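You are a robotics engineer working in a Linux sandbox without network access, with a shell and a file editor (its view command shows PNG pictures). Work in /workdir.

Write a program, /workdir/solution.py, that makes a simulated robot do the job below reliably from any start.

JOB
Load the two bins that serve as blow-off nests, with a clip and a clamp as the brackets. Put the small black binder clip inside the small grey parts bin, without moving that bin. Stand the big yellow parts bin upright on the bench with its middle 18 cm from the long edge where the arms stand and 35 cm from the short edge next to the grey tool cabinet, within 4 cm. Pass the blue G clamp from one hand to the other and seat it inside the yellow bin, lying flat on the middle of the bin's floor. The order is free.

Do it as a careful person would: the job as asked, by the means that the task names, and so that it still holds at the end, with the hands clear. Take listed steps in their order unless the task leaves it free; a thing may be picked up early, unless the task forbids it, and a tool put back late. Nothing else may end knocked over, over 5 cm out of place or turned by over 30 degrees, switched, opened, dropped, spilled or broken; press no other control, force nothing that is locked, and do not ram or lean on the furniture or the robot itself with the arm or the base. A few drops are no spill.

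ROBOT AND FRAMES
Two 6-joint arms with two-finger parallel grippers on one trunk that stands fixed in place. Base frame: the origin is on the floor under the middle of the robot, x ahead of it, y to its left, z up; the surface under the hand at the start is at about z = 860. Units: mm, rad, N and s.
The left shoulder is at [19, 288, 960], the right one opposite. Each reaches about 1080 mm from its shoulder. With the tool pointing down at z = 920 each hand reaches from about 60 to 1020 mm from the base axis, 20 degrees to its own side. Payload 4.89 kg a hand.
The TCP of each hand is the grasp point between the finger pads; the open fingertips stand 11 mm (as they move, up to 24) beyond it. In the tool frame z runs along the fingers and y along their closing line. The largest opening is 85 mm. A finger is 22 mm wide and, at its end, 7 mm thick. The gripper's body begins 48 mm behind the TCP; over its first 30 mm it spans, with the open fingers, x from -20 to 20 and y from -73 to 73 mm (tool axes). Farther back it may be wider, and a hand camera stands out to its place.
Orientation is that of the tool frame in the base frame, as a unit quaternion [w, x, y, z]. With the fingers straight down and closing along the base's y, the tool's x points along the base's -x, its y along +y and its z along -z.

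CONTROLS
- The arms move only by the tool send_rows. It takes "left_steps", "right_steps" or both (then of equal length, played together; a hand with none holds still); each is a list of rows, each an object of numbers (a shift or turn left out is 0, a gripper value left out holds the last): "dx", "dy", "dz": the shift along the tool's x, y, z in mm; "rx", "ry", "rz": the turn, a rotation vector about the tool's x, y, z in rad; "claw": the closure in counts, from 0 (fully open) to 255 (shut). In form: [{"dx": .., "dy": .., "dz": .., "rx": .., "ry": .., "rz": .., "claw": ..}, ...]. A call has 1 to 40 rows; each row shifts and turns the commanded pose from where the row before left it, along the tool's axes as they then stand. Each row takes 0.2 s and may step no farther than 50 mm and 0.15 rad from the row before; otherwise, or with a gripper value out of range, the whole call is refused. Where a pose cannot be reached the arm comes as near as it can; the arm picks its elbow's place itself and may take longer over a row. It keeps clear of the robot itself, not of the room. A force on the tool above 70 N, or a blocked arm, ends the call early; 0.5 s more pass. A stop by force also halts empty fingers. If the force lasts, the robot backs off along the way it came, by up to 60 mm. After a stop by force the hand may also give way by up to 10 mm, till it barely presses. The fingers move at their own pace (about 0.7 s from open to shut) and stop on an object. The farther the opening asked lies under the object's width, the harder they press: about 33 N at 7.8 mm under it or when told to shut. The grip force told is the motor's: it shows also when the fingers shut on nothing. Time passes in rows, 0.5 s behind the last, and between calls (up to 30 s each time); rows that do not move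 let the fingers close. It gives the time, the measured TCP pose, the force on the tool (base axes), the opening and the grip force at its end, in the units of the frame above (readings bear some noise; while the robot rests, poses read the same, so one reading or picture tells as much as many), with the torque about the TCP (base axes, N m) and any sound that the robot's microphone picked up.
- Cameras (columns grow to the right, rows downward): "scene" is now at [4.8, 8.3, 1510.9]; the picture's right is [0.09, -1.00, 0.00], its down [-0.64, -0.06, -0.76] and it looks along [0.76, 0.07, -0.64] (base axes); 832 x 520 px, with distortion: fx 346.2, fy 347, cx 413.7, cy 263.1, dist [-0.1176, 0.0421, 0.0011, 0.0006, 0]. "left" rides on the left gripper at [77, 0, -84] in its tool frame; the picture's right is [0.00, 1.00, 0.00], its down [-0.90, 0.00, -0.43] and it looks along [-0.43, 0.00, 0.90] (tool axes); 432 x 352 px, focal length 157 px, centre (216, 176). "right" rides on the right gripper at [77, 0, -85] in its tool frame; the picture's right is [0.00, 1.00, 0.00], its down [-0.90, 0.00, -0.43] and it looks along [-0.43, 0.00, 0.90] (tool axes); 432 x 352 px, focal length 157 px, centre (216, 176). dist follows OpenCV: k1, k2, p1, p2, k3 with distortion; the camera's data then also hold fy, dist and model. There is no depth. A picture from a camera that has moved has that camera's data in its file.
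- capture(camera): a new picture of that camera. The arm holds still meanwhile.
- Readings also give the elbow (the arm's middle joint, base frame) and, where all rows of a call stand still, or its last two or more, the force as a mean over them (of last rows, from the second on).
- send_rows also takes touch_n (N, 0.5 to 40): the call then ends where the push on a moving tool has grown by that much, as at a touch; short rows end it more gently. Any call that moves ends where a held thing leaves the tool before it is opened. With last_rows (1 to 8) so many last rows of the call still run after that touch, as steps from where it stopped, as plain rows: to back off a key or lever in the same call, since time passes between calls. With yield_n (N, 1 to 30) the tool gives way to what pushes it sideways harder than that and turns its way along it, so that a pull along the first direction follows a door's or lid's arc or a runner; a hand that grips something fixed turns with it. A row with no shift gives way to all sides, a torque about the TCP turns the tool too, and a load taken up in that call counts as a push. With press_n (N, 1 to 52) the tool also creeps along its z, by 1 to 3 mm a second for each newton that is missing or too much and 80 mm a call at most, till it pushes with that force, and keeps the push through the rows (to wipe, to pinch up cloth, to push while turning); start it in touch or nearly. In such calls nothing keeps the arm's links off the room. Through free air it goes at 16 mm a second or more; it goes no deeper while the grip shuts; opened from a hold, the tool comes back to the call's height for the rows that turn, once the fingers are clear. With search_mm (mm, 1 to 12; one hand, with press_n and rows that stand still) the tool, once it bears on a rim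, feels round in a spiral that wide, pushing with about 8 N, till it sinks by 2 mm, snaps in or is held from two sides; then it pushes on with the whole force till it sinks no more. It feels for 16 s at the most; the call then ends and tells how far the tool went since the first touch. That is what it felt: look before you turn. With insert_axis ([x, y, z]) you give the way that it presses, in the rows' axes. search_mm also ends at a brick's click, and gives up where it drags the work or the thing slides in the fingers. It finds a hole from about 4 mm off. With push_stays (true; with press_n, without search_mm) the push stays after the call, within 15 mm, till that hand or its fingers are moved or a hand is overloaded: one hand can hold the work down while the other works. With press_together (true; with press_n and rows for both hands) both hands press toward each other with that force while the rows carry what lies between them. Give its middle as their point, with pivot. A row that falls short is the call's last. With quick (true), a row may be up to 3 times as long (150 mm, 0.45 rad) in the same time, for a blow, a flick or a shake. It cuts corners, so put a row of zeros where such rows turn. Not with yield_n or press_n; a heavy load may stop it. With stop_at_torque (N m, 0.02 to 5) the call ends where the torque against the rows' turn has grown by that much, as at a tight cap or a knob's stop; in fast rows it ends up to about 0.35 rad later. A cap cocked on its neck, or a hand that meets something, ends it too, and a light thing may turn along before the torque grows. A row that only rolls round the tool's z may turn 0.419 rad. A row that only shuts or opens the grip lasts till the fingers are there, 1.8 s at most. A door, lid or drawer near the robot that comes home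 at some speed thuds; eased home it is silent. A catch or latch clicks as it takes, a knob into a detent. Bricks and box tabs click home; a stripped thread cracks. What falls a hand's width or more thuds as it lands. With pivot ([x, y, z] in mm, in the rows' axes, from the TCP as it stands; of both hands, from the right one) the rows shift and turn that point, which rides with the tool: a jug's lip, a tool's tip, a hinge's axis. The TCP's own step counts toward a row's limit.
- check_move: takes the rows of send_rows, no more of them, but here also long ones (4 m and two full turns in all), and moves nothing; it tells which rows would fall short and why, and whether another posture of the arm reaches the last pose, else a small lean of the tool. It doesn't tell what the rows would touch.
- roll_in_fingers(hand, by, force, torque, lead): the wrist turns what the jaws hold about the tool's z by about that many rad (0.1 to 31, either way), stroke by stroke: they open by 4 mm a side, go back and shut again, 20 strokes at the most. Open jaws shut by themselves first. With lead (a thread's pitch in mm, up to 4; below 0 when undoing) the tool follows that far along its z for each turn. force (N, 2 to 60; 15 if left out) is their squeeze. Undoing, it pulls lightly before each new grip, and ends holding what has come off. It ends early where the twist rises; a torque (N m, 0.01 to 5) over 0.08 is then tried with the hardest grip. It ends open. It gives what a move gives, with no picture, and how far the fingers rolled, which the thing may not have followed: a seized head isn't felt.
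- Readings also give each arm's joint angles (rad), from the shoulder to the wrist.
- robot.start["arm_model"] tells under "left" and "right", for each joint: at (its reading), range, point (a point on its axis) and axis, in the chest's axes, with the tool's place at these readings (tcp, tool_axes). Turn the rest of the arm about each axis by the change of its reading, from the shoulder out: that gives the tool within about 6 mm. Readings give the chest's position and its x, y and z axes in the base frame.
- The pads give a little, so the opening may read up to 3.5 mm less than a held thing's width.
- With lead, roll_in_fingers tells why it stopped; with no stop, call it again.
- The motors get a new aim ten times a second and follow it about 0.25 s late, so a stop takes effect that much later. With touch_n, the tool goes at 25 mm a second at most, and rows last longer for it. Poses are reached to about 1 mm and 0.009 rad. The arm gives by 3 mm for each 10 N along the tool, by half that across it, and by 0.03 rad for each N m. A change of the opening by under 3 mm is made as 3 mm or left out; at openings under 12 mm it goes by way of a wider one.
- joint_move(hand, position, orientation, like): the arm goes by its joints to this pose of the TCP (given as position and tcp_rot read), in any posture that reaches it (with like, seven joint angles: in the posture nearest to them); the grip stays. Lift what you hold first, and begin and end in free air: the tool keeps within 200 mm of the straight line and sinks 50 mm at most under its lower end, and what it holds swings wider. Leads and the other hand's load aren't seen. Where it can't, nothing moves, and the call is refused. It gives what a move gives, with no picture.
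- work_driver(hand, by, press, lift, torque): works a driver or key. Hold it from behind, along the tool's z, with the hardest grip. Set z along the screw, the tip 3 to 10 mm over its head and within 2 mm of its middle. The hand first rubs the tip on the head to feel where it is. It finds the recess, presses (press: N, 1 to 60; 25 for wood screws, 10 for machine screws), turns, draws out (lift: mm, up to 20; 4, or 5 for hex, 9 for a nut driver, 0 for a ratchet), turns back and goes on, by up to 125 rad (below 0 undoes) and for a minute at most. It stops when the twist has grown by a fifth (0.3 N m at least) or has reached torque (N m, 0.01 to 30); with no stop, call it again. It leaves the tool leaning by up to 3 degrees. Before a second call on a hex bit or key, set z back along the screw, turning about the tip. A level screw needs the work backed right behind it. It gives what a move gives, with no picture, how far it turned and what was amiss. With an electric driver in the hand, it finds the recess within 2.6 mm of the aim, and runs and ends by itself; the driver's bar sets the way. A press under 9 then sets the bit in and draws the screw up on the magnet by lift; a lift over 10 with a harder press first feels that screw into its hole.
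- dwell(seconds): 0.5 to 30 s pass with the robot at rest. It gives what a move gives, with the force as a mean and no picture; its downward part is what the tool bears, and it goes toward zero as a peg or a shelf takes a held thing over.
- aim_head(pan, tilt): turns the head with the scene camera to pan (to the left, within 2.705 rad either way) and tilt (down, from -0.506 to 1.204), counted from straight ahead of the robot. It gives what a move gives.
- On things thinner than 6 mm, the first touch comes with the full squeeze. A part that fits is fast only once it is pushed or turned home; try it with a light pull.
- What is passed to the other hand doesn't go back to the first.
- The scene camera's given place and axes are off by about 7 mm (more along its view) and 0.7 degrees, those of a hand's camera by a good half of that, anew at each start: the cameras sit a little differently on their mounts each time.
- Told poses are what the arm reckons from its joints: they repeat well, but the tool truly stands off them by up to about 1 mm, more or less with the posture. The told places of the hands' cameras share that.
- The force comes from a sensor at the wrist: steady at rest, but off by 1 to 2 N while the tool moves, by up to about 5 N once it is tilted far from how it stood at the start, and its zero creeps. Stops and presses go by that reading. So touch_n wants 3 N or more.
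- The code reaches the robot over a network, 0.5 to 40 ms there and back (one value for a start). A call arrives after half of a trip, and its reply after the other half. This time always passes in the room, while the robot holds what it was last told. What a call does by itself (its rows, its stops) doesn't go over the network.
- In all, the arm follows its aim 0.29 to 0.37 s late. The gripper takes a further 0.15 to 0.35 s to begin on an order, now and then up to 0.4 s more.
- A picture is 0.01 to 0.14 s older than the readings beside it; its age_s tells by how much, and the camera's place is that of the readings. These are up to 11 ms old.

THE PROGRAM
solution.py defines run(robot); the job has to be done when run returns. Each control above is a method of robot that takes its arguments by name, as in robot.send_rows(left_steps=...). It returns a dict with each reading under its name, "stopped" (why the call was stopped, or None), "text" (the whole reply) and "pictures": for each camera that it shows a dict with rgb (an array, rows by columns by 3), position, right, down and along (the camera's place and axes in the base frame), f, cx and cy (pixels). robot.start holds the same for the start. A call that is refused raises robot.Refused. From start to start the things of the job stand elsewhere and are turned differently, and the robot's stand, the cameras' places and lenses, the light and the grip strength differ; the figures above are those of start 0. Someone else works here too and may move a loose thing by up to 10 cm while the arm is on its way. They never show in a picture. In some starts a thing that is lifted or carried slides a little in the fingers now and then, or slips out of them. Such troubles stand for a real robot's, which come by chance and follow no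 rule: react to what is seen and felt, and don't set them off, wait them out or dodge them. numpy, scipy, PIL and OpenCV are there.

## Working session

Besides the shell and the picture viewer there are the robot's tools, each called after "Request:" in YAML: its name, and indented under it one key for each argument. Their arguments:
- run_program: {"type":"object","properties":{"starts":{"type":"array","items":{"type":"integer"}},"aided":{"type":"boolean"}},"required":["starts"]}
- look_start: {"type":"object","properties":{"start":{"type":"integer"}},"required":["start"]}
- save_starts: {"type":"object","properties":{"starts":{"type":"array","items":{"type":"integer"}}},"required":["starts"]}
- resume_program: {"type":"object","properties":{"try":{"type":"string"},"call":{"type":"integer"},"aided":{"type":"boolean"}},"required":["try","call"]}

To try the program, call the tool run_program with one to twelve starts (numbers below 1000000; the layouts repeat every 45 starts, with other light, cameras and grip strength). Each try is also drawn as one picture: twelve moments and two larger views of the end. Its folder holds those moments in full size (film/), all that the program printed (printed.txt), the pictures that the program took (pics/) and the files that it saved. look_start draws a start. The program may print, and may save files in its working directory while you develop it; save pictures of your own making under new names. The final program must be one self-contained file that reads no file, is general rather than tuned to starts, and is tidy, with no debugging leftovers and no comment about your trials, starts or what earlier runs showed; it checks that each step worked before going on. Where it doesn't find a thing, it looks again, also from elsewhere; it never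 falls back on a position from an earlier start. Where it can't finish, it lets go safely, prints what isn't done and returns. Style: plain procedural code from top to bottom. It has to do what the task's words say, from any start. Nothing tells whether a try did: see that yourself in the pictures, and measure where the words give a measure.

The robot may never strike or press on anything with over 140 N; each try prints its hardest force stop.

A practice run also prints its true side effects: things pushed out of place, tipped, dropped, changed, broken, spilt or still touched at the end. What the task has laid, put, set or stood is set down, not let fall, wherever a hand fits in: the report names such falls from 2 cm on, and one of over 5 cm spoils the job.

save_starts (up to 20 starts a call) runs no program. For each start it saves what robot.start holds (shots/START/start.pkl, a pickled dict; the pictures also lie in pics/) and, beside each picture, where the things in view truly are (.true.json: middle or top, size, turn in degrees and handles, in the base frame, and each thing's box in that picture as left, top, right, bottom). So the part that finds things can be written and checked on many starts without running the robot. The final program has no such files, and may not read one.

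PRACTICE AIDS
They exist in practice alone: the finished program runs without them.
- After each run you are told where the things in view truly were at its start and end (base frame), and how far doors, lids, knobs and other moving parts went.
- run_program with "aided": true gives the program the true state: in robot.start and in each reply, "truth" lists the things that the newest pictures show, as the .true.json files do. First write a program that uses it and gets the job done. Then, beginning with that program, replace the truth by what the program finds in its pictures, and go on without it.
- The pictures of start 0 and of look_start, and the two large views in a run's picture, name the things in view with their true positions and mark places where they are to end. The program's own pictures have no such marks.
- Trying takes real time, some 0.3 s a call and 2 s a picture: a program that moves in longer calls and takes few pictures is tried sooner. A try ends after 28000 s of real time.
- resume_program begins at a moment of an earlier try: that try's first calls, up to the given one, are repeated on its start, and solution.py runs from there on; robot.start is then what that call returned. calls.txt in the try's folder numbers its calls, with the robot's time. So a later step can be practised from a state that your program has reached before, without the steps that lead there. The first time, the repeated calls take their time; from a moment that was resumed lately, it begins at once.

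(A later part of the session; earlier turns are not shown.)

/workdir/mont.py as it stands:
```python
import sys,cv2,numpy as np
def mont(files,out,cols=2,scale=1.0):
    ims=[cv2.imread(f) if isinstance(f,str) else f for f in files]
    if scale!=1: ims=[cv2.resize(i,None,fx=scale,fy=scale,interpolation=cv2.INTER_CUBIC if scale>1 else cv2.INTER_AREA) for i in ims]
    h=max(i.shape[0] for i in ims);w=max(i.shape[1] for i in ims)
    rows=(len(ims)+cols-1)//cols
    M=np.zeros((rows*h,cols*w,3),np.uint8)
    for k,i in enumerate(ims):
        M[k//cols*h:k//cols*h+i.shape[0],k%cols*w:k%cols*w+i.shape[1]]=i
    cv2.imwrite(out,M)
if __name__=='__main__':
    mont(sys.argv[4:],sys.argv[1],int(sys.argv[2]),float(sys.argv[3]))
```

```bash
cd /workdir; cat > mot.py <<'E'
import numpy as np
import cv2
from scipy.spatial.transform import Rotation
from scipy.optimize import least_squares

BENCH = 860.0
DOWN = np.diag([-1.0, 1.0, -1.0, 1.0])
SHOULDER = {"left": np.array([60.0, 420.0]), "right": np.array([60.0, -420.0])}
now = {}


def shift(x=0.0, y=0.0, z=0.0):
    T = np.eye(4)
    T[:3, 3] = x, y, z
    return T


def spin(vector):
    T = np.eye(4)
    T[:3, :3] = Rotation.from_rotvec(vector).as_matrix()
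    return T


def turn(axis, degrees):
    return spin(np.radians(degrees) * np.eye(3)["xyz".index(axis)])


def flat(x, y, yaw, z=BENCH):
    return shift(x, y, z) @ turn("z", yaw)


def apply(T, points):
    return np.asarray(points, float) @ T[:3, :3].T + T[:3, 3]


def wrap(degrees):
    return (degrees + 180.0) % 360.0 - 180.0


def heading(T):
    return np.degrees(np.arctan2(T[1, 0], T[0, 0]))


inv = np.linalg.inv


def tool(hand):
    w, x, y, z = now[hand + "_tcp_rot"]
    T = shift(*now[hand + "_position"])
    T[:3, :3] = Rotation.from_quat([x, y, z, w]).as_matrix()
    return T


def width(hand):
    return now[hand + "_gripper_width"]


def tip(opening):
    return np.sqrt(57.5 ** 2 - (opening / 2 - 5.65) ** 2) - 33.0


def claw(opening):
    return int(np.clip(round(254 - opening / 0.338), 0, 255)) if opening > 0 else 255


def arm_yaw(hand, T):
    d = T[:2, 3] - 250 * T[:2, 2] - SHOULDER[hand]
    side = np.arcsin(min(0.9, 133 / np.hypot(*d)))
    return np.degrees(np.arctan2(d[1], d[0]) + (side if hand == "left" else -side))


def lean_and_yaw(hand, T):
    axis = np.cross([0, 0, -1.0], T[:3, 2])
    lean = axis / np.sinc(np.arccos(np.clip(-T[2, 2], -1, 1)) / np.pi)
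    middle = arm_yaw(hand, T)
    return lean, middle + wrap(heading(spin(-lean) @ T @ DOWN) - middle)


def line(hand, a, b, step, about=(0, 0, 0)):
    (lean_a, yaw_a), (lean_b, yaw_b) = lean_and_yaw(hand, a), lean_and_yaw(hand, b)
    from_, to = apply(a, about), apply(b, about)
    angle = np.linalg.norm(lean_b - lean_a) + np.radians(abs(yaw_b - yaw_a))
    size = max((np.linalg.norm(to - from_) + angle * np.linalg.norm(about)) / step, angle / min(0.14, step / 200))
    n = int(np.ceil(size)) + (2 if size > 1 else 0) or 1
    pace = np.minimum(np.minimum(np.arange(1, n + 1), np.arange(n, 0, -1)) / 3, 1)
    poses = []
    for k in np.cumsum(pace) / pace.sum():
        T = spin(lean_a + k * (lean_b - lean_a)) @ turn("z", yaw_a + k * (yaw_b - yaw_a)) @ DOWN
        poses.append(shift(*(from_ + k * (to - from_))) @ T @ shift(*-np.array(about)))
    return poses


def rows_through(start, poses):
    rows = []
    for T in poses:
        D = inv(start) @ T
        values = [*D[:3, 3], *Rotation.from_matrix(D[:3, :3]).as_rotvec()]
        rows.append(dict(zip(("dx", "dy", "dz", "rx", "ry", "rz"), map(float, values))))
        start = T
    return rows


def send(robot, hand, rows, **options):
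    now.update(robot.send_rows(**{hand + "_steps": rows}, **options))
    return not now["stopped"]


def move(robot, hand, target, step=45.0, opening=None, about=(0, 0, 0), **options):
    rows = rows_through(tool(hand), line(hand, tool(hand), target, step, about))
    if opening is not None:
        rows[0]["claw"] = claw(opening)
    return all(send(robot, hand, rows[i:i + 40], **options) for i in range(0, len(rows), 40))


def fingers(robot, hand, opening):
    send(robot, hand, [{"claw": claw(opening)}, {}, {}])
    return width(hand)
E
cat > exp.py <<'E'

import pickle
def truth(robot,name,cams,size=None):
    for cam in cams:
        for t in robot.capture(camera=cam)['truth']:
            if t['name']==name and (size is None or 'size' in t and t['size'][0]==size): return t
def tpose(t): return flat(t['centre'][0],t['centre'][1],t['yaw'])
def rep(tag,hand,target=None):
    T=tool(hand); e=''
    if target is not None:
        D=inv(target)@T; e='err %s %.1f'%(np.round(D[:3,3],1),np.degrees(Rotation.from_matrix(D[:3,:3]).magnitude()))
    print(tag,hand[0],e,'w',width(hand),'F',now[hand+'_wrist_force'],'j6',now[hand+'_joint angles'][-1],(now['stopped'] or '')[:70])
def go(robot,tag,hand,T,**k):
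    ok=move(robot,hand,T,**k)
    D=inv(T)@tool(hand)
    if not ok or np.linalg.norm(D[:3,3])>2.5 or Rotation.from_matrix(D[:3,:3]).magnitude()>0.03: rep(tag,hand,T)
    return ok
def show(tag,t): print(tag,t and (t['centre'],t['yaw'],t['tilt'],t['foot_top_z']))
def at_height(T,z): return shift(z=z-T[2,3])@T
E
cat > e1.py <<'E'
def run(robot):
    now.update(robot.start)
    strip=[t for t in robot.start['truth'] if 'strip' in t['name']][0]
    goal=(strip['top'][0]+50,strip['top'][1]-500)
    go(robot,'park','left',flat(480,450,0,1150)@DOWN)
    # yellow bin
    B=tpose(truth(robot,'parts bin',['right','scene'],150))
    G=flat(*goal,0)
    opts=[]
    for s in (1,-1):
        for c in (90,-90):
            g=shift(s*73.5,0,125-26+tip(2))@turn('z',c)@DOWN
            opts.append((max(abs(lean_and_yaw('right',X@g)[1]-arm_yaw('right',X@g)) for X in (B,G)),s,c,g))
    _,s,c,g=min(opts,key=lambda o:o[0])
    go(robot,'over','right',at_height(B@g,1100),opening=40)
    go(robot,'down','right',B@g,step=10,touch_n=8)
    fingers(robot,'right',0); rep('pinch','right',B@g)
    about=inv(g)[:3,3]
    go(robot,'lift','right',shift(z=30)@B@g,step=10); rep('lifted','right'); print(now['right_wrist_torque'])
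    show('bin up',truth(robot,'parts bin',['scene'],150))
    go(robot,'carry','right',shift(z=30)@G@g,step=20,about=about)
    show('bin there',truth(robot,'parts bin',['scene'],150))
    go(robot,'set','right',shift(z=-2)@G@g,step=3,touch_n=5); rep('set','right',G@g)
    fingers(robot,'right',30)
    go(robot,'up','right',at_height(tool('right'),1150))
    t=truth(robot,'parts bin',['scene'],150); show('bin end',t); print(goal); B=tpose(t)
    # stage clamp
    C=tpose(truth(robot,'g clamp',['left','scene']))
    St=flat(goal[0]-20,goal[1]+330,-90)
    opts=[]
    for c in (0,180):
        g=shift(6,12,1.5+tip(75))@turn('z',c)@DOWN
        opts.append((max(abs(lean_and_yaw('left',X@g)[1]-arm_yaw('left',X@g)) for X in (C,St)),c,g))
    _,c,g=min(opts,key=lambda o:o[0])
    go(robot,'over','left',shift(z=45)@C@g)
    C=tpose(truth(robot,'g clamp',['left','scene']))
    go(robot,'over2','left',shift(z=45)@C@g)
    go(robot,'down','left',C@g,step=5,touch_n=6)
    fingers(robot,'left',0); rep('wide','left',C@g)
    go(robot,'lift','left',shift(z=20)@C@g,step=8)
    go(robot,'carry','left',shift(z=20)@St@g,step=20)
    go(robot,'set','left',St@g,step=4,touch_n=8)
    fingers(robot,'left',86)
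    go(robot,'up','left',shift(z=60)@St@g)
    t=truth(robot,'g clamp',['left','scene']); show('staged',t); C=tpose(t)
    a=40
    gl=shift(-3+6.6,12,11*np.sin(np.radians(a))+1)@turn('y',-a)@DOWN@shift(z=-tip(75))
    go(robot,'lean','left',C@gl@shift(z=-50))
    robot.capture(camera='left')
    go(robot,'down','left',C@gl,step=5,touch_n=6); rep('down','left',C@gl)
    fingers(robot,'left',0); rep('wide','left',C@gl)
    H=shift(z=70)@C
    go(robot,'lift','left',H@gl,step=8); rep('lifted','left')
    show('held',truth(robot,'g clamp',['left','scene']))
    gr=shift(28,39,10.7)@turn('x',12)@turn('y',12)@turn('z',180)@DOWN@shift(z=11-tip(21.5))
    go(robot,'rover','right',H@gr@shift(z=-120),opening=42)
    robot.capture(camera='right')
    go(robot,'rnear','right',H@gr@shift(z=-35),step=15)
    robot.capture(camera='right')
    go(robot,'rin','right',H@gr,step=5,touch_n=6); rep('rin','right',H@gr); rep('rin','left',H@gl)
    robot.capture(camera='right');robot.capture(camera='left');robot.capture(camera='scene')
    fingers(robot,'right',0); rep('rgrip','right',H@gr); rep('rgrip','left',H@gl)
    fingers(robot,'left',86); rep('released','right',H@gr)
    go(robot,'lback','left',tool('left')@shift(z=-80),step=10)
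    show('passed',truth(robot,'g clamp',['right','scene']))
    go(robot,'lpark','left',flat(480,550,-90,1150)@DOWN)
    P=B@turn('z',-90)@shift(0,-6,2.5)@shift(0,-25,0)@turn('x',9)@shift(0,25,0)
    go(robot,'rise','right',at_height(H,1010)@gr,step=12)
    go(robot,'carry','right',at_height(P,1010)@gr,step=20)
    show('over bin',truth(robot,'g clamp',['right','scene']))
    go(robot,'lower','right',shift(z=25)@P@gr,step=8,touch_n=5); rep('lower','right',P@gr)
    go(robot,'seat','right',shift(z=-6)@P@gr,step=2,touch_n=6); rep('seat','right',P@gr)
    show('seated',truth(robot,'g clamp',['right','scene']))
    fingers(robot,'right',32); rep('open','right')
    go(robot,'out1','right',shift(z=25)@tool('right'),step=5,touch_n=5)
    go(robot,'out2','right',shift(z=150)@tool('right'),step=8,touch_n=5)
    show('end',truth(robot,'g clamp',['right','scene']))
    show('bin',truth(robot,'parts bin',['scene'],150))
E
cat mot.py exp.py e1.py > solution.py
```

```text
(no output)
```

Request:
run_program:
  starts: [1]
  aided: true

```text
start 1: the program ran to its end; ended at 104 s after 55 calls; force stops 0; side effects: none; picture: runs/007_start1/film.png
truly, at the start (base frame, mm): binder clip middle [500.0, 60.0, 868.0], turned -128.0 degrees; parts bin middle [750.0, -291.0, 897.0], turned 31.0 degrees; parts bin middle [543.0, -190.0, 922.0], turned -2.0 degrees; workbench front strip top [460.0, 450.0, 860.0], turned -90.0 degrees; g clamp middle [474.0, 374.0, 873.0], turned 166.0 degrees; blue disc right wing middle [645.0, 98.0, 861.0], turned to -0.0 degrees (shut 0.0, open 50.0); small hex key middle [642.0, 69.0, 861.0], turned -75.0 degrees; blue scoring disc middle [651.0, 131.0, 861.0], turned -50.0 degrees; blue disc right tip middle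 [669.0, 90.0, 861.0], turned to -0.0 degrees (shut 0.0, open 50.0); blue disc left wing middle [685.0, 131.0, 861.0], turned to -0.0 degrees (shut 0.0, open 50.0); blue disc left tip middle [689.0, 106.0, 861.0], turned to -0.0 degrees (shut 0.0, open 50.0)
truly, at the end (base frame, mm): binder clip middle [499.0, 63.0, 872.0], turned -128.0 degrees; parts bin middle [750.0, -291.0, 897.0], turned 31.0 degrees; parts bin middle [505.0, -47.0, 931.0], turned 1.0 degrees; workbench front strip top [460.0, 450.0, 860.0], turned -90.0 degrees; g clamp middle [501.0, -50.0, 885.0], turned -88.0 degrees; yellow disc left tip middle [634.0, -134.0, 861.0], turned to -0.0 degrees (shut 0.0, open 50.0); yellow disc left wing middle [629.0, -159.0, 861.0], turned to -0.0 degrees (shut 0.0, open 50.0); yellow disc right tip middle [658.0, -125.0, 861.0], turned to -0.0 degrees (shut 0.0, open 50.0); yellow disc right wing middle [677.0, -142.0, 861.0], turned to -0.0 degrees (shut 0.0, open 50.0); yellow scoring disc middle [660.0, -171.0, 861.0], turned 110.0 degrees; tommy bar middle [695.0, -20.0, 863.0], turned 8.0 degrees; blue disc right wing middle [645.0, 98.0, 861.0], turned to -0.0 degrees (shut 0.0, open 50.0); blue disc right tip middle [669.0, 90.0, 861.0], turned to -0.0 degrees (shut 0.0, open 50.0); blue scoring disc middle [651.0, 131.0, 861.0], turned -50.0 degrees; blue disc left tip middle [689.0, 106.0, 861.0], turned to -0.0 degrees (shut 0.0, open 50.0); blue disc left wing middle [685.0, 131.0, 861.0], turned to -0.0 degrees (shut 0.0, open 50.0)
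truly, parts that move: blue disc right wing turns from 0 (shut) to 50 (open) degrees: -0 at the start, -0 to -0 on the way, -0 at the end; blue disc right tip turns from 0 (shut) to 50 (open) degrees: -0 at the start, -0 to -0 on the way, -0 at the end; blue disc left wing turns from 0 (shut) to 50 (open) degrees: -0 at the start, -0 to -0 on the way, -0 at the end; blue disc left tip turns from 0 (shut) to 50 (open) degrees: -0 at the start, -0 to -0 on the way, -0 at the end; plain shaft turns from 0 (shut) to 360 (open) degrees: -0 at the start, -0 to -0 on the way, -0 at the end; grooved roller turns from 0 (shut) to 360 (open) degrees: -0 at the start, -0 to -0 on the way, -0 at the end; roller sleeve slides from 0 (shut) to 55 (open) mm: 0 at the start, 0 to 0 on the way, 0 at the end; left anvil wheel turns from 0 (shut) to 360 (open) degrees: -0 at the start, -0 to -0 on the way, -0 at the end
pinch r err [ 0.4 -0.4 -0.6] 0.5 w 3.3 F [-0.6, -0.3, 1.5] j6 -1.306 
lifted r  w 3.0 F [-0.5, 0.0, -3.3] j6 -1.307 
[-0.01, 0.17, -0.03]
bin up ([540.0, -190.0, 948.0], -2.0, 3, [882.0, 1014.0])
bin there ([508.0, -49.0, 950.0], 0.0, 2, [884.0, 1016.0])
set r err [  0.   -0.2 -12.9] 0.5 w 3.0 F [-0.5, -0.1, -1.6] j6 -1.054 stopped in row 10 (right hand): the force on the tool changed by as mu
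set r err [  0.   -0.2 -10.9] 0.5 w 3.0 F [-0.5, -0.1, -1.6] j6 -1.054 stopped in row 10 (right hand): the force on the tool changed by as mu
bin end ([507.0, -47.0, 931.0], 0.0, 4, [860.0, 1002.0])
(510.0, -50.0)
wide l err [ 0.3  0.1 -1.1] 0.2 w 77.0 F [-0.5, 0.4, 3.7] j6 -0.442 
staged ([490.0, 279.0, 873.0], -87.0, 0, [860.0, 887.0])
down l err [ 0.  -0.3  0.3] 0.1 w 85.1 F [-0.3, -2.8, -0.4] j6 -1.965 
wide l err [ 0.  -0.4  0.3] 0.1 w 76.2 F [-0.8, -2.4, 0.1] j6 -1.965 
lifted l  w 76.2 F [-0.4, -2.5, -6.3] j6 -1.962 
held ([491.0, 279.0, 943.0], -87.0, 0, [929.0, 957.0])
rin r err [-0.4 -0.3 -0.5] 0.2 w 42.2 F [0.1, -0.7, 0.9] j6 -0.853 
rin l err [0.2 0.1 0.6] 0.2 w 76.2 F [-0.7, -3.0, -6.1] j6 -1.962 
rgrip r err [-0.5 -0.2 -0.5] 0.2 w 21.1 F [-1.3, -0.3, 1.1] j6 -0.852 
rgrip l err [0.1 0.3 0.5] 0.4 w 76.2 F [0.2, -3.1, -5.9] j6 -1.957 
released r err [ 0.2 -0.1  1.1] 0.5 w 20.7 F [-0.5, -0.1, 0.9] j6 -0.855 
passed ([491.0, 278.0, 941.0], -87.0, 0, [928.0, 955.0])
over bin ([499.0, -48.0, 1022.0], -90.0, 9, [1001.0, 1043.0])
lower r err [ -6.   -9.7 -22.5] 0.5 w 20.7 F [-0.1, -0.4, -3.4] j6 -1.234 
seat r err [-1.3 -3.8 -8.7] 0.3 w 20.7 F [0.2, -0.6, -1.7] j6 -1.23 stopped in row 15 (right hand): the force on the tool changed by as mu
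seat r err [-0.1 -1.7 -3.3] 0.3 w 20.7 F [0.2, -0.6, -1.7] j6 -1.23 stopped in row 15 (right hand): the force on the tool changed by as mu
seated ([500.0, -50.0, 887.0], -89.0, 6, [863.0, 912.0])
open r  w 32.6 F [0.7, 0.0, 2.9] j6 -1.23 
end ([501.0, -50.0, 885.0], -88.0, 4, [865.0, 906.0])
bin ([505.0, -47.0, 931.0], 1.0, 4, [860.0, 1002.0])
```

View /workdir/runs/007_start1/film.png

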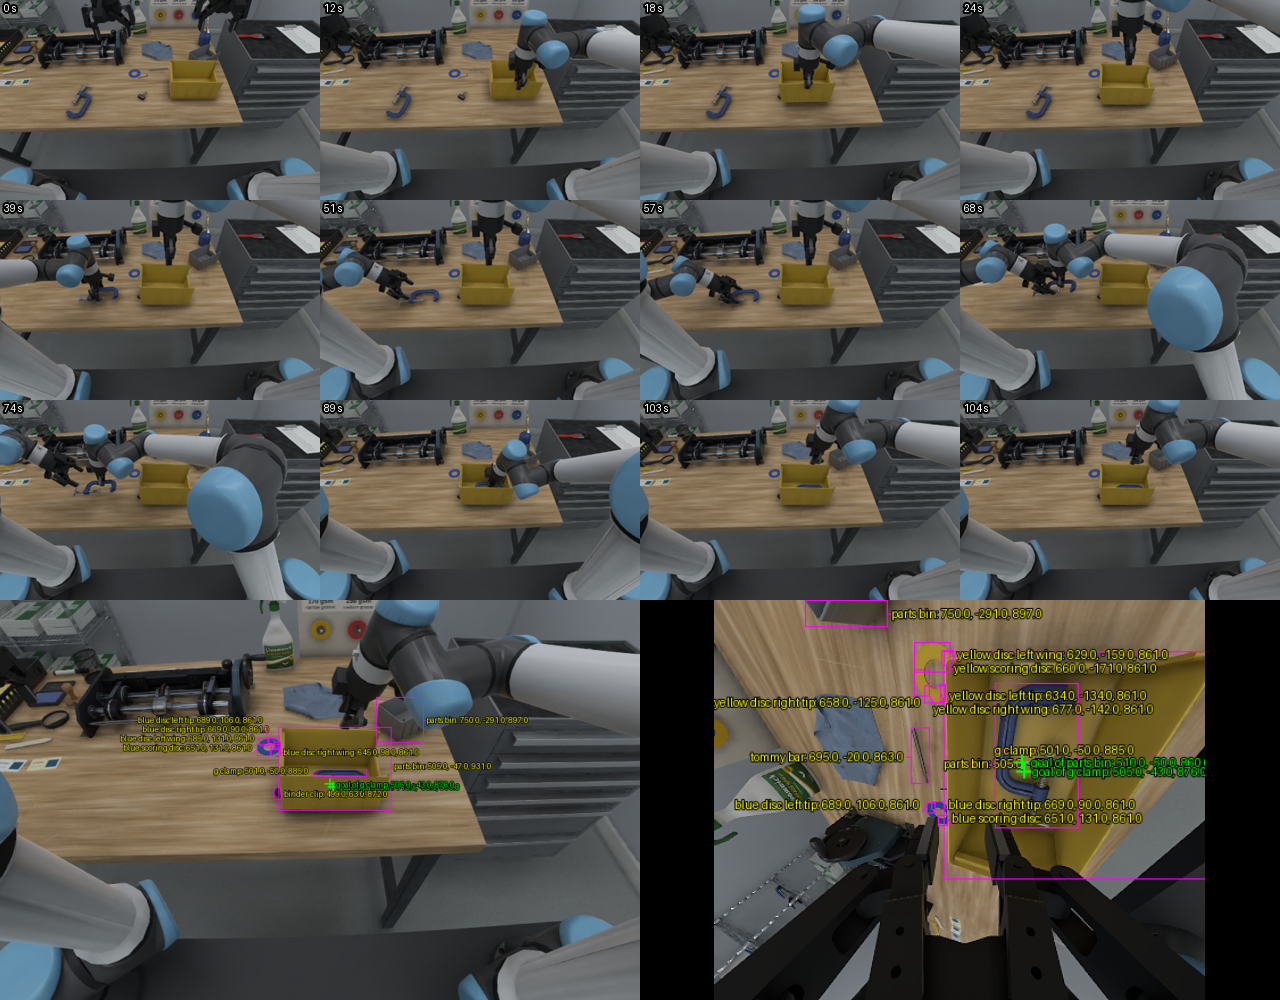

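```bash
cd /workdir; ls runs/007_start1/pics/*.png runs/007_start1/film; cat runs/007_start1/calls.txt | cut -c1-150 | tail -40
```

```text
runs/007_start1/pics/000_left.png
runs/007_start1/pics/000_right.png
runs/007_start1/pics/000_scene.png
runs/007_start1/pics/002_right.png
runs/007_start1/pics/009_scene.png
runs/007_start1/pics/011_scene.png
runs/007_start1/pics/016_scene.png
runs/007_start1/pics/017_left.png
runs/007_start1/pics/019_left.png
runs/007_start1/pics/031_left.png
runs/007_start1/pics/034_left.png
runs/007_start1/pics/039_left.png
runs/007_start1/pics/042_right.png
runs/007_start1/pics/044_right.png
runs/007_start1/pics/047_right.png
runs/007_start1/pics/048_left.png
runs/007_start1/pics/049_scene.png
runs/007_start1/pics/054_right.png
runs/007_start1/pics/059_right.png
runs/007_start1/pics/063_right.png
runs/007_start1/pics/069_right.png
runs/007_start1/pics/070_scene.png

runs/007_start1/film:
00_0s.png
01_12s.png
02_18s.png
03_24s.png
04_39s.png
05_51s.png
06_57s.png
07_68s.png
08_74s.png
09_89s.png
10_103s.png
11_104s.png
16 26.4 s capture
17 27.3 s send_rows
18 30.5 s send_rows
19 32.4 s send_rows
20 34.1 s send_rows
21 39.0 s send_rows
22 41.1 s send_rows
23 43.2 s send_rows
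24 44.7 s send_rows
25 44.7 s capture
26 51.4 s send_rows
27 51.4 s capture
28 54.7 s send_rows
29 57.3 s send_rows
30 60.2 s send_rows
31 60.2 s capture
32 62.7 s send_rows
33 62.7 s capture
34 65.0 s send_rows
35 65.0 s capture
36 67.7 s send_rows
37 67.7 s capture
38 67.8 s capture
39 67.8 s capture
40 69.7 s send_rows
41 71.6 s send_rows
42 74.3 s send_rows
43 74.3 s capture
44 76.6 s send_rows
45 79.1 s send_rows
46 83.7 s send_rows
47 83.7 s capture
48 89.3 s send_rows
49 92.9 s send_rows
50 92.9 s capture
51 94.6 s send_rows
52 96.7 s send_rows
53 103.5 s send_rows
54 103.5 s capture
55 103.5 s capture
```

```bash
cd /workdir
python3 mont.py v/m1.png 3 1.2 runs/007_start1/pics/{031_left,034_left,039_left,042_right,044_right,047_right,054_right,059_right,063_right}.png
```

```text
(no output)
```

View /workdir/v/m1.png

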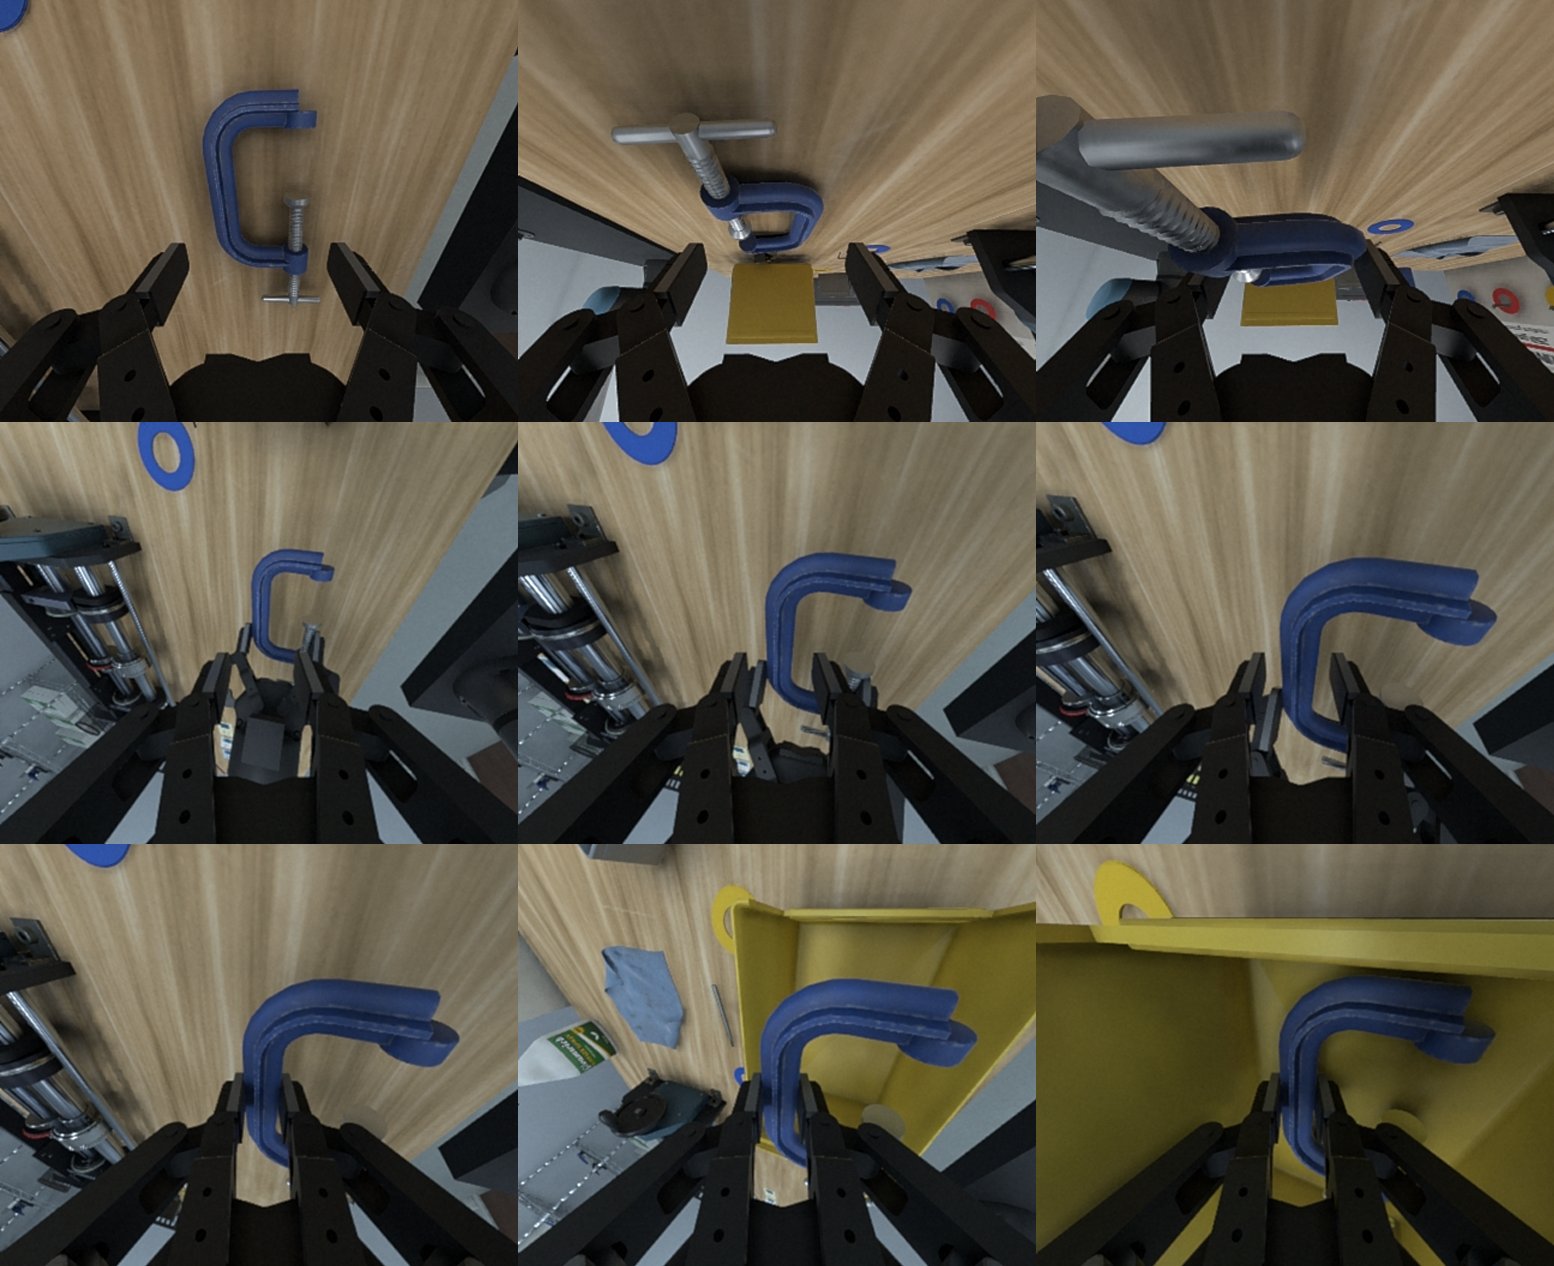

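```bash
cd /workdir; cat > e2.py <<'E'
LOG=[]
def snap(robot,tag,cams):
    T=[]
    for c in cams:
        r=robot.capture(camera=c); p=r['pictures'][c]; p['name']=c; p['tag']=tag; p['truth']=r['truth']
        p['tools']={h:tool(h) for h in SHOULDER}; p['widths']={h:width(h) for h in SHOULDER}; LOG.append(p); T+=r['truth']
    return T
def get(T,name,size=None):
    for t in T:
        if t['name']==name and (size is None or 'size' in t and t['size'][0]==size): return t
def odd(tag,t,X,z,tilt=0):
    if t is None: print(tag,'not seen'); return
    d=np.array(t['centre'])-apply(X,(0,0,z))
    if np.linalg.norm(d)>5 or abs(wrap(t['yaw']-heading(X)))>4 or abs(t['tilt']-tilt)>4: print(tag,'OFF',np.round(d),round(wrap(t['yaw']-heading(X))),t['tilt'])
def jl(h,T): return abs(lean_and_yaw(h,T)[1]-arm_yaw(h,T))
def run(robot):
    try: job(robot)
    except Exception as e: print('EXC',repr(e)[:200])
    pickle.dump(LOG,open('D.pkl','wb'))
def job(robot):
    now.update(robot.start)
    strip=[t for t in robot.start['truth'] if 'strip' in t['name']][0]
    goal=(strip['top'][0]+50,strip['top'][1]-500)
    for h,P in (('left',[(520,200,1130,-30),(450,480,1060,0),(560,380,1100,75),(430,330,1160,-100)]),('right',[(480,-230,1160,60),(620,-80,1130,0),(700,-200,1180,-70),(450,20,1140,-20)])):
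        for x,y,z,a in P:
            go(robot,'survey',h,flat(x,y,a,z)@DOWN); snap(robot,'survey',[h])
        go(robot,'park',h,flat(450,560 if h=='left' else -330,0,1200)@DOWN)
    T=snap(robot,'all',['scene'])+robot.start['truth']+[t for p in LOG for t in p['truth']]
    K=tpose(get(T,'binder clip')); Gy=tpose(get(T,'parts bin',100)); B=tpose(get(T,'parts bin',150))
    # clip
    for attempt in range(3):
        def sc(g):
            X=K@g; cam=apply(inv(B)@X,(85,0,0))
            return min(150,np.hypot(max(abs(cam[0])-75,0),max(abs(cam[1])-117,0)))*3-jl('right',X)
        g=max([shift(0,-16,1.5+tip(32))@turn('z',c)@DOWN for c in (90,-90)],key=sc)
        go(robot,'over','right',at_height(K@g,1100),opening=55)
        go(robot,'over1','right',at_height(K@g,1000)); snap(robot,'clip',['right'])
        go(robot,'over2','right',shift(z=40)@K@g,step=10,touch_n=5)
        t=get(snap(robot,'clip',['right']),'binder clip'); odd('clip',t,K,8)
        if t and np.linalg.norm(tpose(t)-K)>4: K=tpose(t); go(robot,'re','right',at_height(tool('right'),1100)); continue
        go(robot,'down','right',K@g,step=5,touch_n=5)
        fingers(robot,'right',0)
        if abs(width('right')-31)<3: break
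        rep('clip grip','right'); fingers(robot,'right',55); go(robot,'re','right',at_height(tool('right'),1100))
        K=tpose(get(snap(robot,'clip',['right','scene']),'binder clip'))
    go(robot,'lift','right',shift(z=160)@K@g,step=25)
    odd('clip up',get(snap(robot,'clip held',['right']),'binder clip'),shift(z=160)@K,8)
    P=max([Gy@shift(0,-6,2.5)@turn('z',c)@shift(0,4,0) for c in (90,-90)],key=lambda X:(X@g)[:2,0]@[-1,0.6])
    go(robot,'carry','right',shift(z=160)@P@g,step=30)
    odd('clip over',get(snap(robot,'grey',['right']),'binder clip'),shift(z=160)@P,8)
    go(robot,'lower','right',shift(z=90)@P@g,step=20); snap(robot,'grey',['right'])
    go(robot,'lower','right',P@g,step=5,touch_n=5)
    fingers(robot,'right',42)
    go(robot,'up','right',shift(z=160)@P@g,step=20)
    T=snap(robot,'clip in',['right']); odd('clip in',get(T,'binder clip'),P,8); odd('grey',get(T,'parts bin',100),Gy,37)
    # yellow bin
    G=flat(*goal,0)
    for attempt in range(3):
        g=min([shift(s*73.5,0,125-26+tip(2))@turn('z',c)@DOWN for s in (1,-1) for c in (90,-90)],key=lambda g:max(jl('right',X@g) for X in (B,G)))
        go(robot,'over','right',at_height(B@g,1150),opening=40); snap(robot,'bin',['right'])
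        go(robot,'over2','right',shift(z=45)@B@g,step=20)
        t=get(snap(robot,'bin',['right']),'parts bin',150); odd('bin',t,B,62)
        if np.linalg.norm(tpose(t)-B)>4: B=tpose(t); continue
        go(robot,'down','right',B@g,step=10,touch_n=8)
        fingers(robot,'right',0)
        if abs(width('right')-3)<2: break
        rep('bin grip','right'); fingers(robot,'right',40); go(robot,'re','right',at_height(tool('right'),1100))
        B=tpose(get(snap(robot,'bin',['right','scene']),'parts bin',150))
    about=inv(g)[:3,3]
    go(robot,'lift','right',shift(z=30)@B@g,step=10)
    go(robot,'carry','right',shift(z=30)@G@turn('z',heading(B))@g if jl('right',G@turn('z',heading(B))@g)<170 else shift(z=30)@G@g,step=20,about=about)
    go(robot,'turn','right',shift(z=30)@G@g,step=20,about=about)
    odd('bin held',get(snap(robot,'bin held',['right','scene']),'parts bin',150),shift(z=27)@G,62,2)
    move(robot,'right',G@g,step=4,touch_n=6)
    fingers(robot,'right',30)
    go(robot,'up','right',at_height(tool('right'),1150))
    t=get(snap(robot,'bin end',['right','scene']),'parts bin',150); odd('bin end',t,G,62); B=tpose(t)
    # stage clamp
    St=flat(goal[0]-20,goal[1]+330,-90)
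    C=tpose(get(snap(robot,'clamp',['left','scene']),'g clamp'))
    for attempt in range(3):
        g=max([shift(6,12,1.5+tip(75))@turn('z',c)@DOWN for c in (0,180)],key=lambda g:-(C@g)[0,0])
        go(robot,'over','left',shift(z=170)@C@g,opening=86); snap(robot,'clamp',['left'])
        go(robot,'over2','left',shift(z=45)@C@g)
        t=get(snap(robot,'clamp',['left']),'g clamp'); odd('clamp',t,C,13)
        if np.linalg.norm(tpose(t)-C)>4: C=tpose(t); continue
        go(robot,'down','left',C@g,step=5,touch_n=6)
        fingers(robot,'left',0)
        if abs(width('left')-76.5)<2: break
        rep('clamp grip','left'); fingers(robot,'left',86); go(robot,'re','left',at_height(tool('left'),1100))
        C=tpose(get(snap(robot,'clamp',['left','scene']),'g clamp'))
    go(robot,'lift','left',shift(z=20)@C@g,step=8)
    go(robot,'carry','left',shift(z=20)@St@g,step=20)
    go(robot,'set','left',St@g,step=4,touch_n=8)
    fingers(robot,'left',86)
    go(robot,'up','left',shift(z=120)@St@g)
    t=get(snap(robot,'staged',['left']),'g clamp'); odd('staged',t,St,13); C=tpose(t)
    a=40
    gl=shift(-3+6.6,12,11*np.sin(np.radians(a))+1)@turn('y',-a)@DOWN@shift(z=-tip(75))
    go(robot,'lean','left',C@gl@shift(z=-50))
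    odd('lean',get(snap(robot,'lean',['left']),'g clamp'),C,13)
    go(robot,'down','left',C@gl,step=5,touch_n=6)
    fingers(robot,'left',0)
    H=shift(z=60)@C
    go(robot,'lift','left',H@gl,step=8)
    gr=shift(28,39,10.7)@turn('x',12)@turn('y',12)@turn('z',180)@DOWN@shift(z=11-tip(21.5))
    go(robot,'rover','right',H@gr@shift(z=-120),opening=42)
    odd('held',get(snap(robot,'held',['right','left','scene']),'g clamp'),H,13)
    go(robot,'rnear','right',H@gr@shift(z=-35),step=15); snap(robot,'held',['right'])
    go(robot,'rin','right',H@gr,step=5,touch_n=6)
    fingers(robot,'right',0)
    fingers(robot,'left',86)
    go(robot,'lback','left',tool('left')@shift(z=-80),step=10)
    odd('passed',get(snap(robot,'passed',['right','left']),'g clamp'),H,12)
    go(robot,'lpark','left',flat(480,550,-90,1150)@DOWN)
    P=B@turn('z',-90)@shift(0,-6,2.5)@shift(0,-25,0)@turn('x',9)@shift(0,25,0)
    go(robot,'rise','right',at_height(H,1010)@gr,step=12)
    go(robot,'carry','right',at_height(P,1010)@gr,step=20)
    odd('over bin',get(snap(robot,'over bin',['right','scene']),'g clamp'),at_height(P,1010),12,9)
    go(robot,'lower','right',shift(z=15)@P@gr,step=8,touch_n=5)
    move(robot,'right',shift(z=-8)@P@gr,step=2,touch_n=6); rep('seat','right',P@gr)
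    show('seated',get(snap(robot,'seated',['right']),'g clamp'))
    fingers(robot,'right',32)
    go(robot,'out1','right',shift(z=25)@tool('right'),step=5,touch_n=5)
    go(robot,'out2','right',shift(z=150)@tool('right'),step=8,touch_n=5)
    go(robot,'look','right',B@flat(0,40,90,300)@DOWN)
    T=snap(robot,'end',['right','scene']); t=get(T,'parts bin',150); odd('bin final',t,B,62)
    c=get(T,'g clamp'); print('final',np.round(apply(inv(tpose(t)),c['centre'])),c['yaw']-t['yaw'],c['tilt'])
E
cat mot.py exp.py e2.py > solution.py
```

```text
(no output)
```

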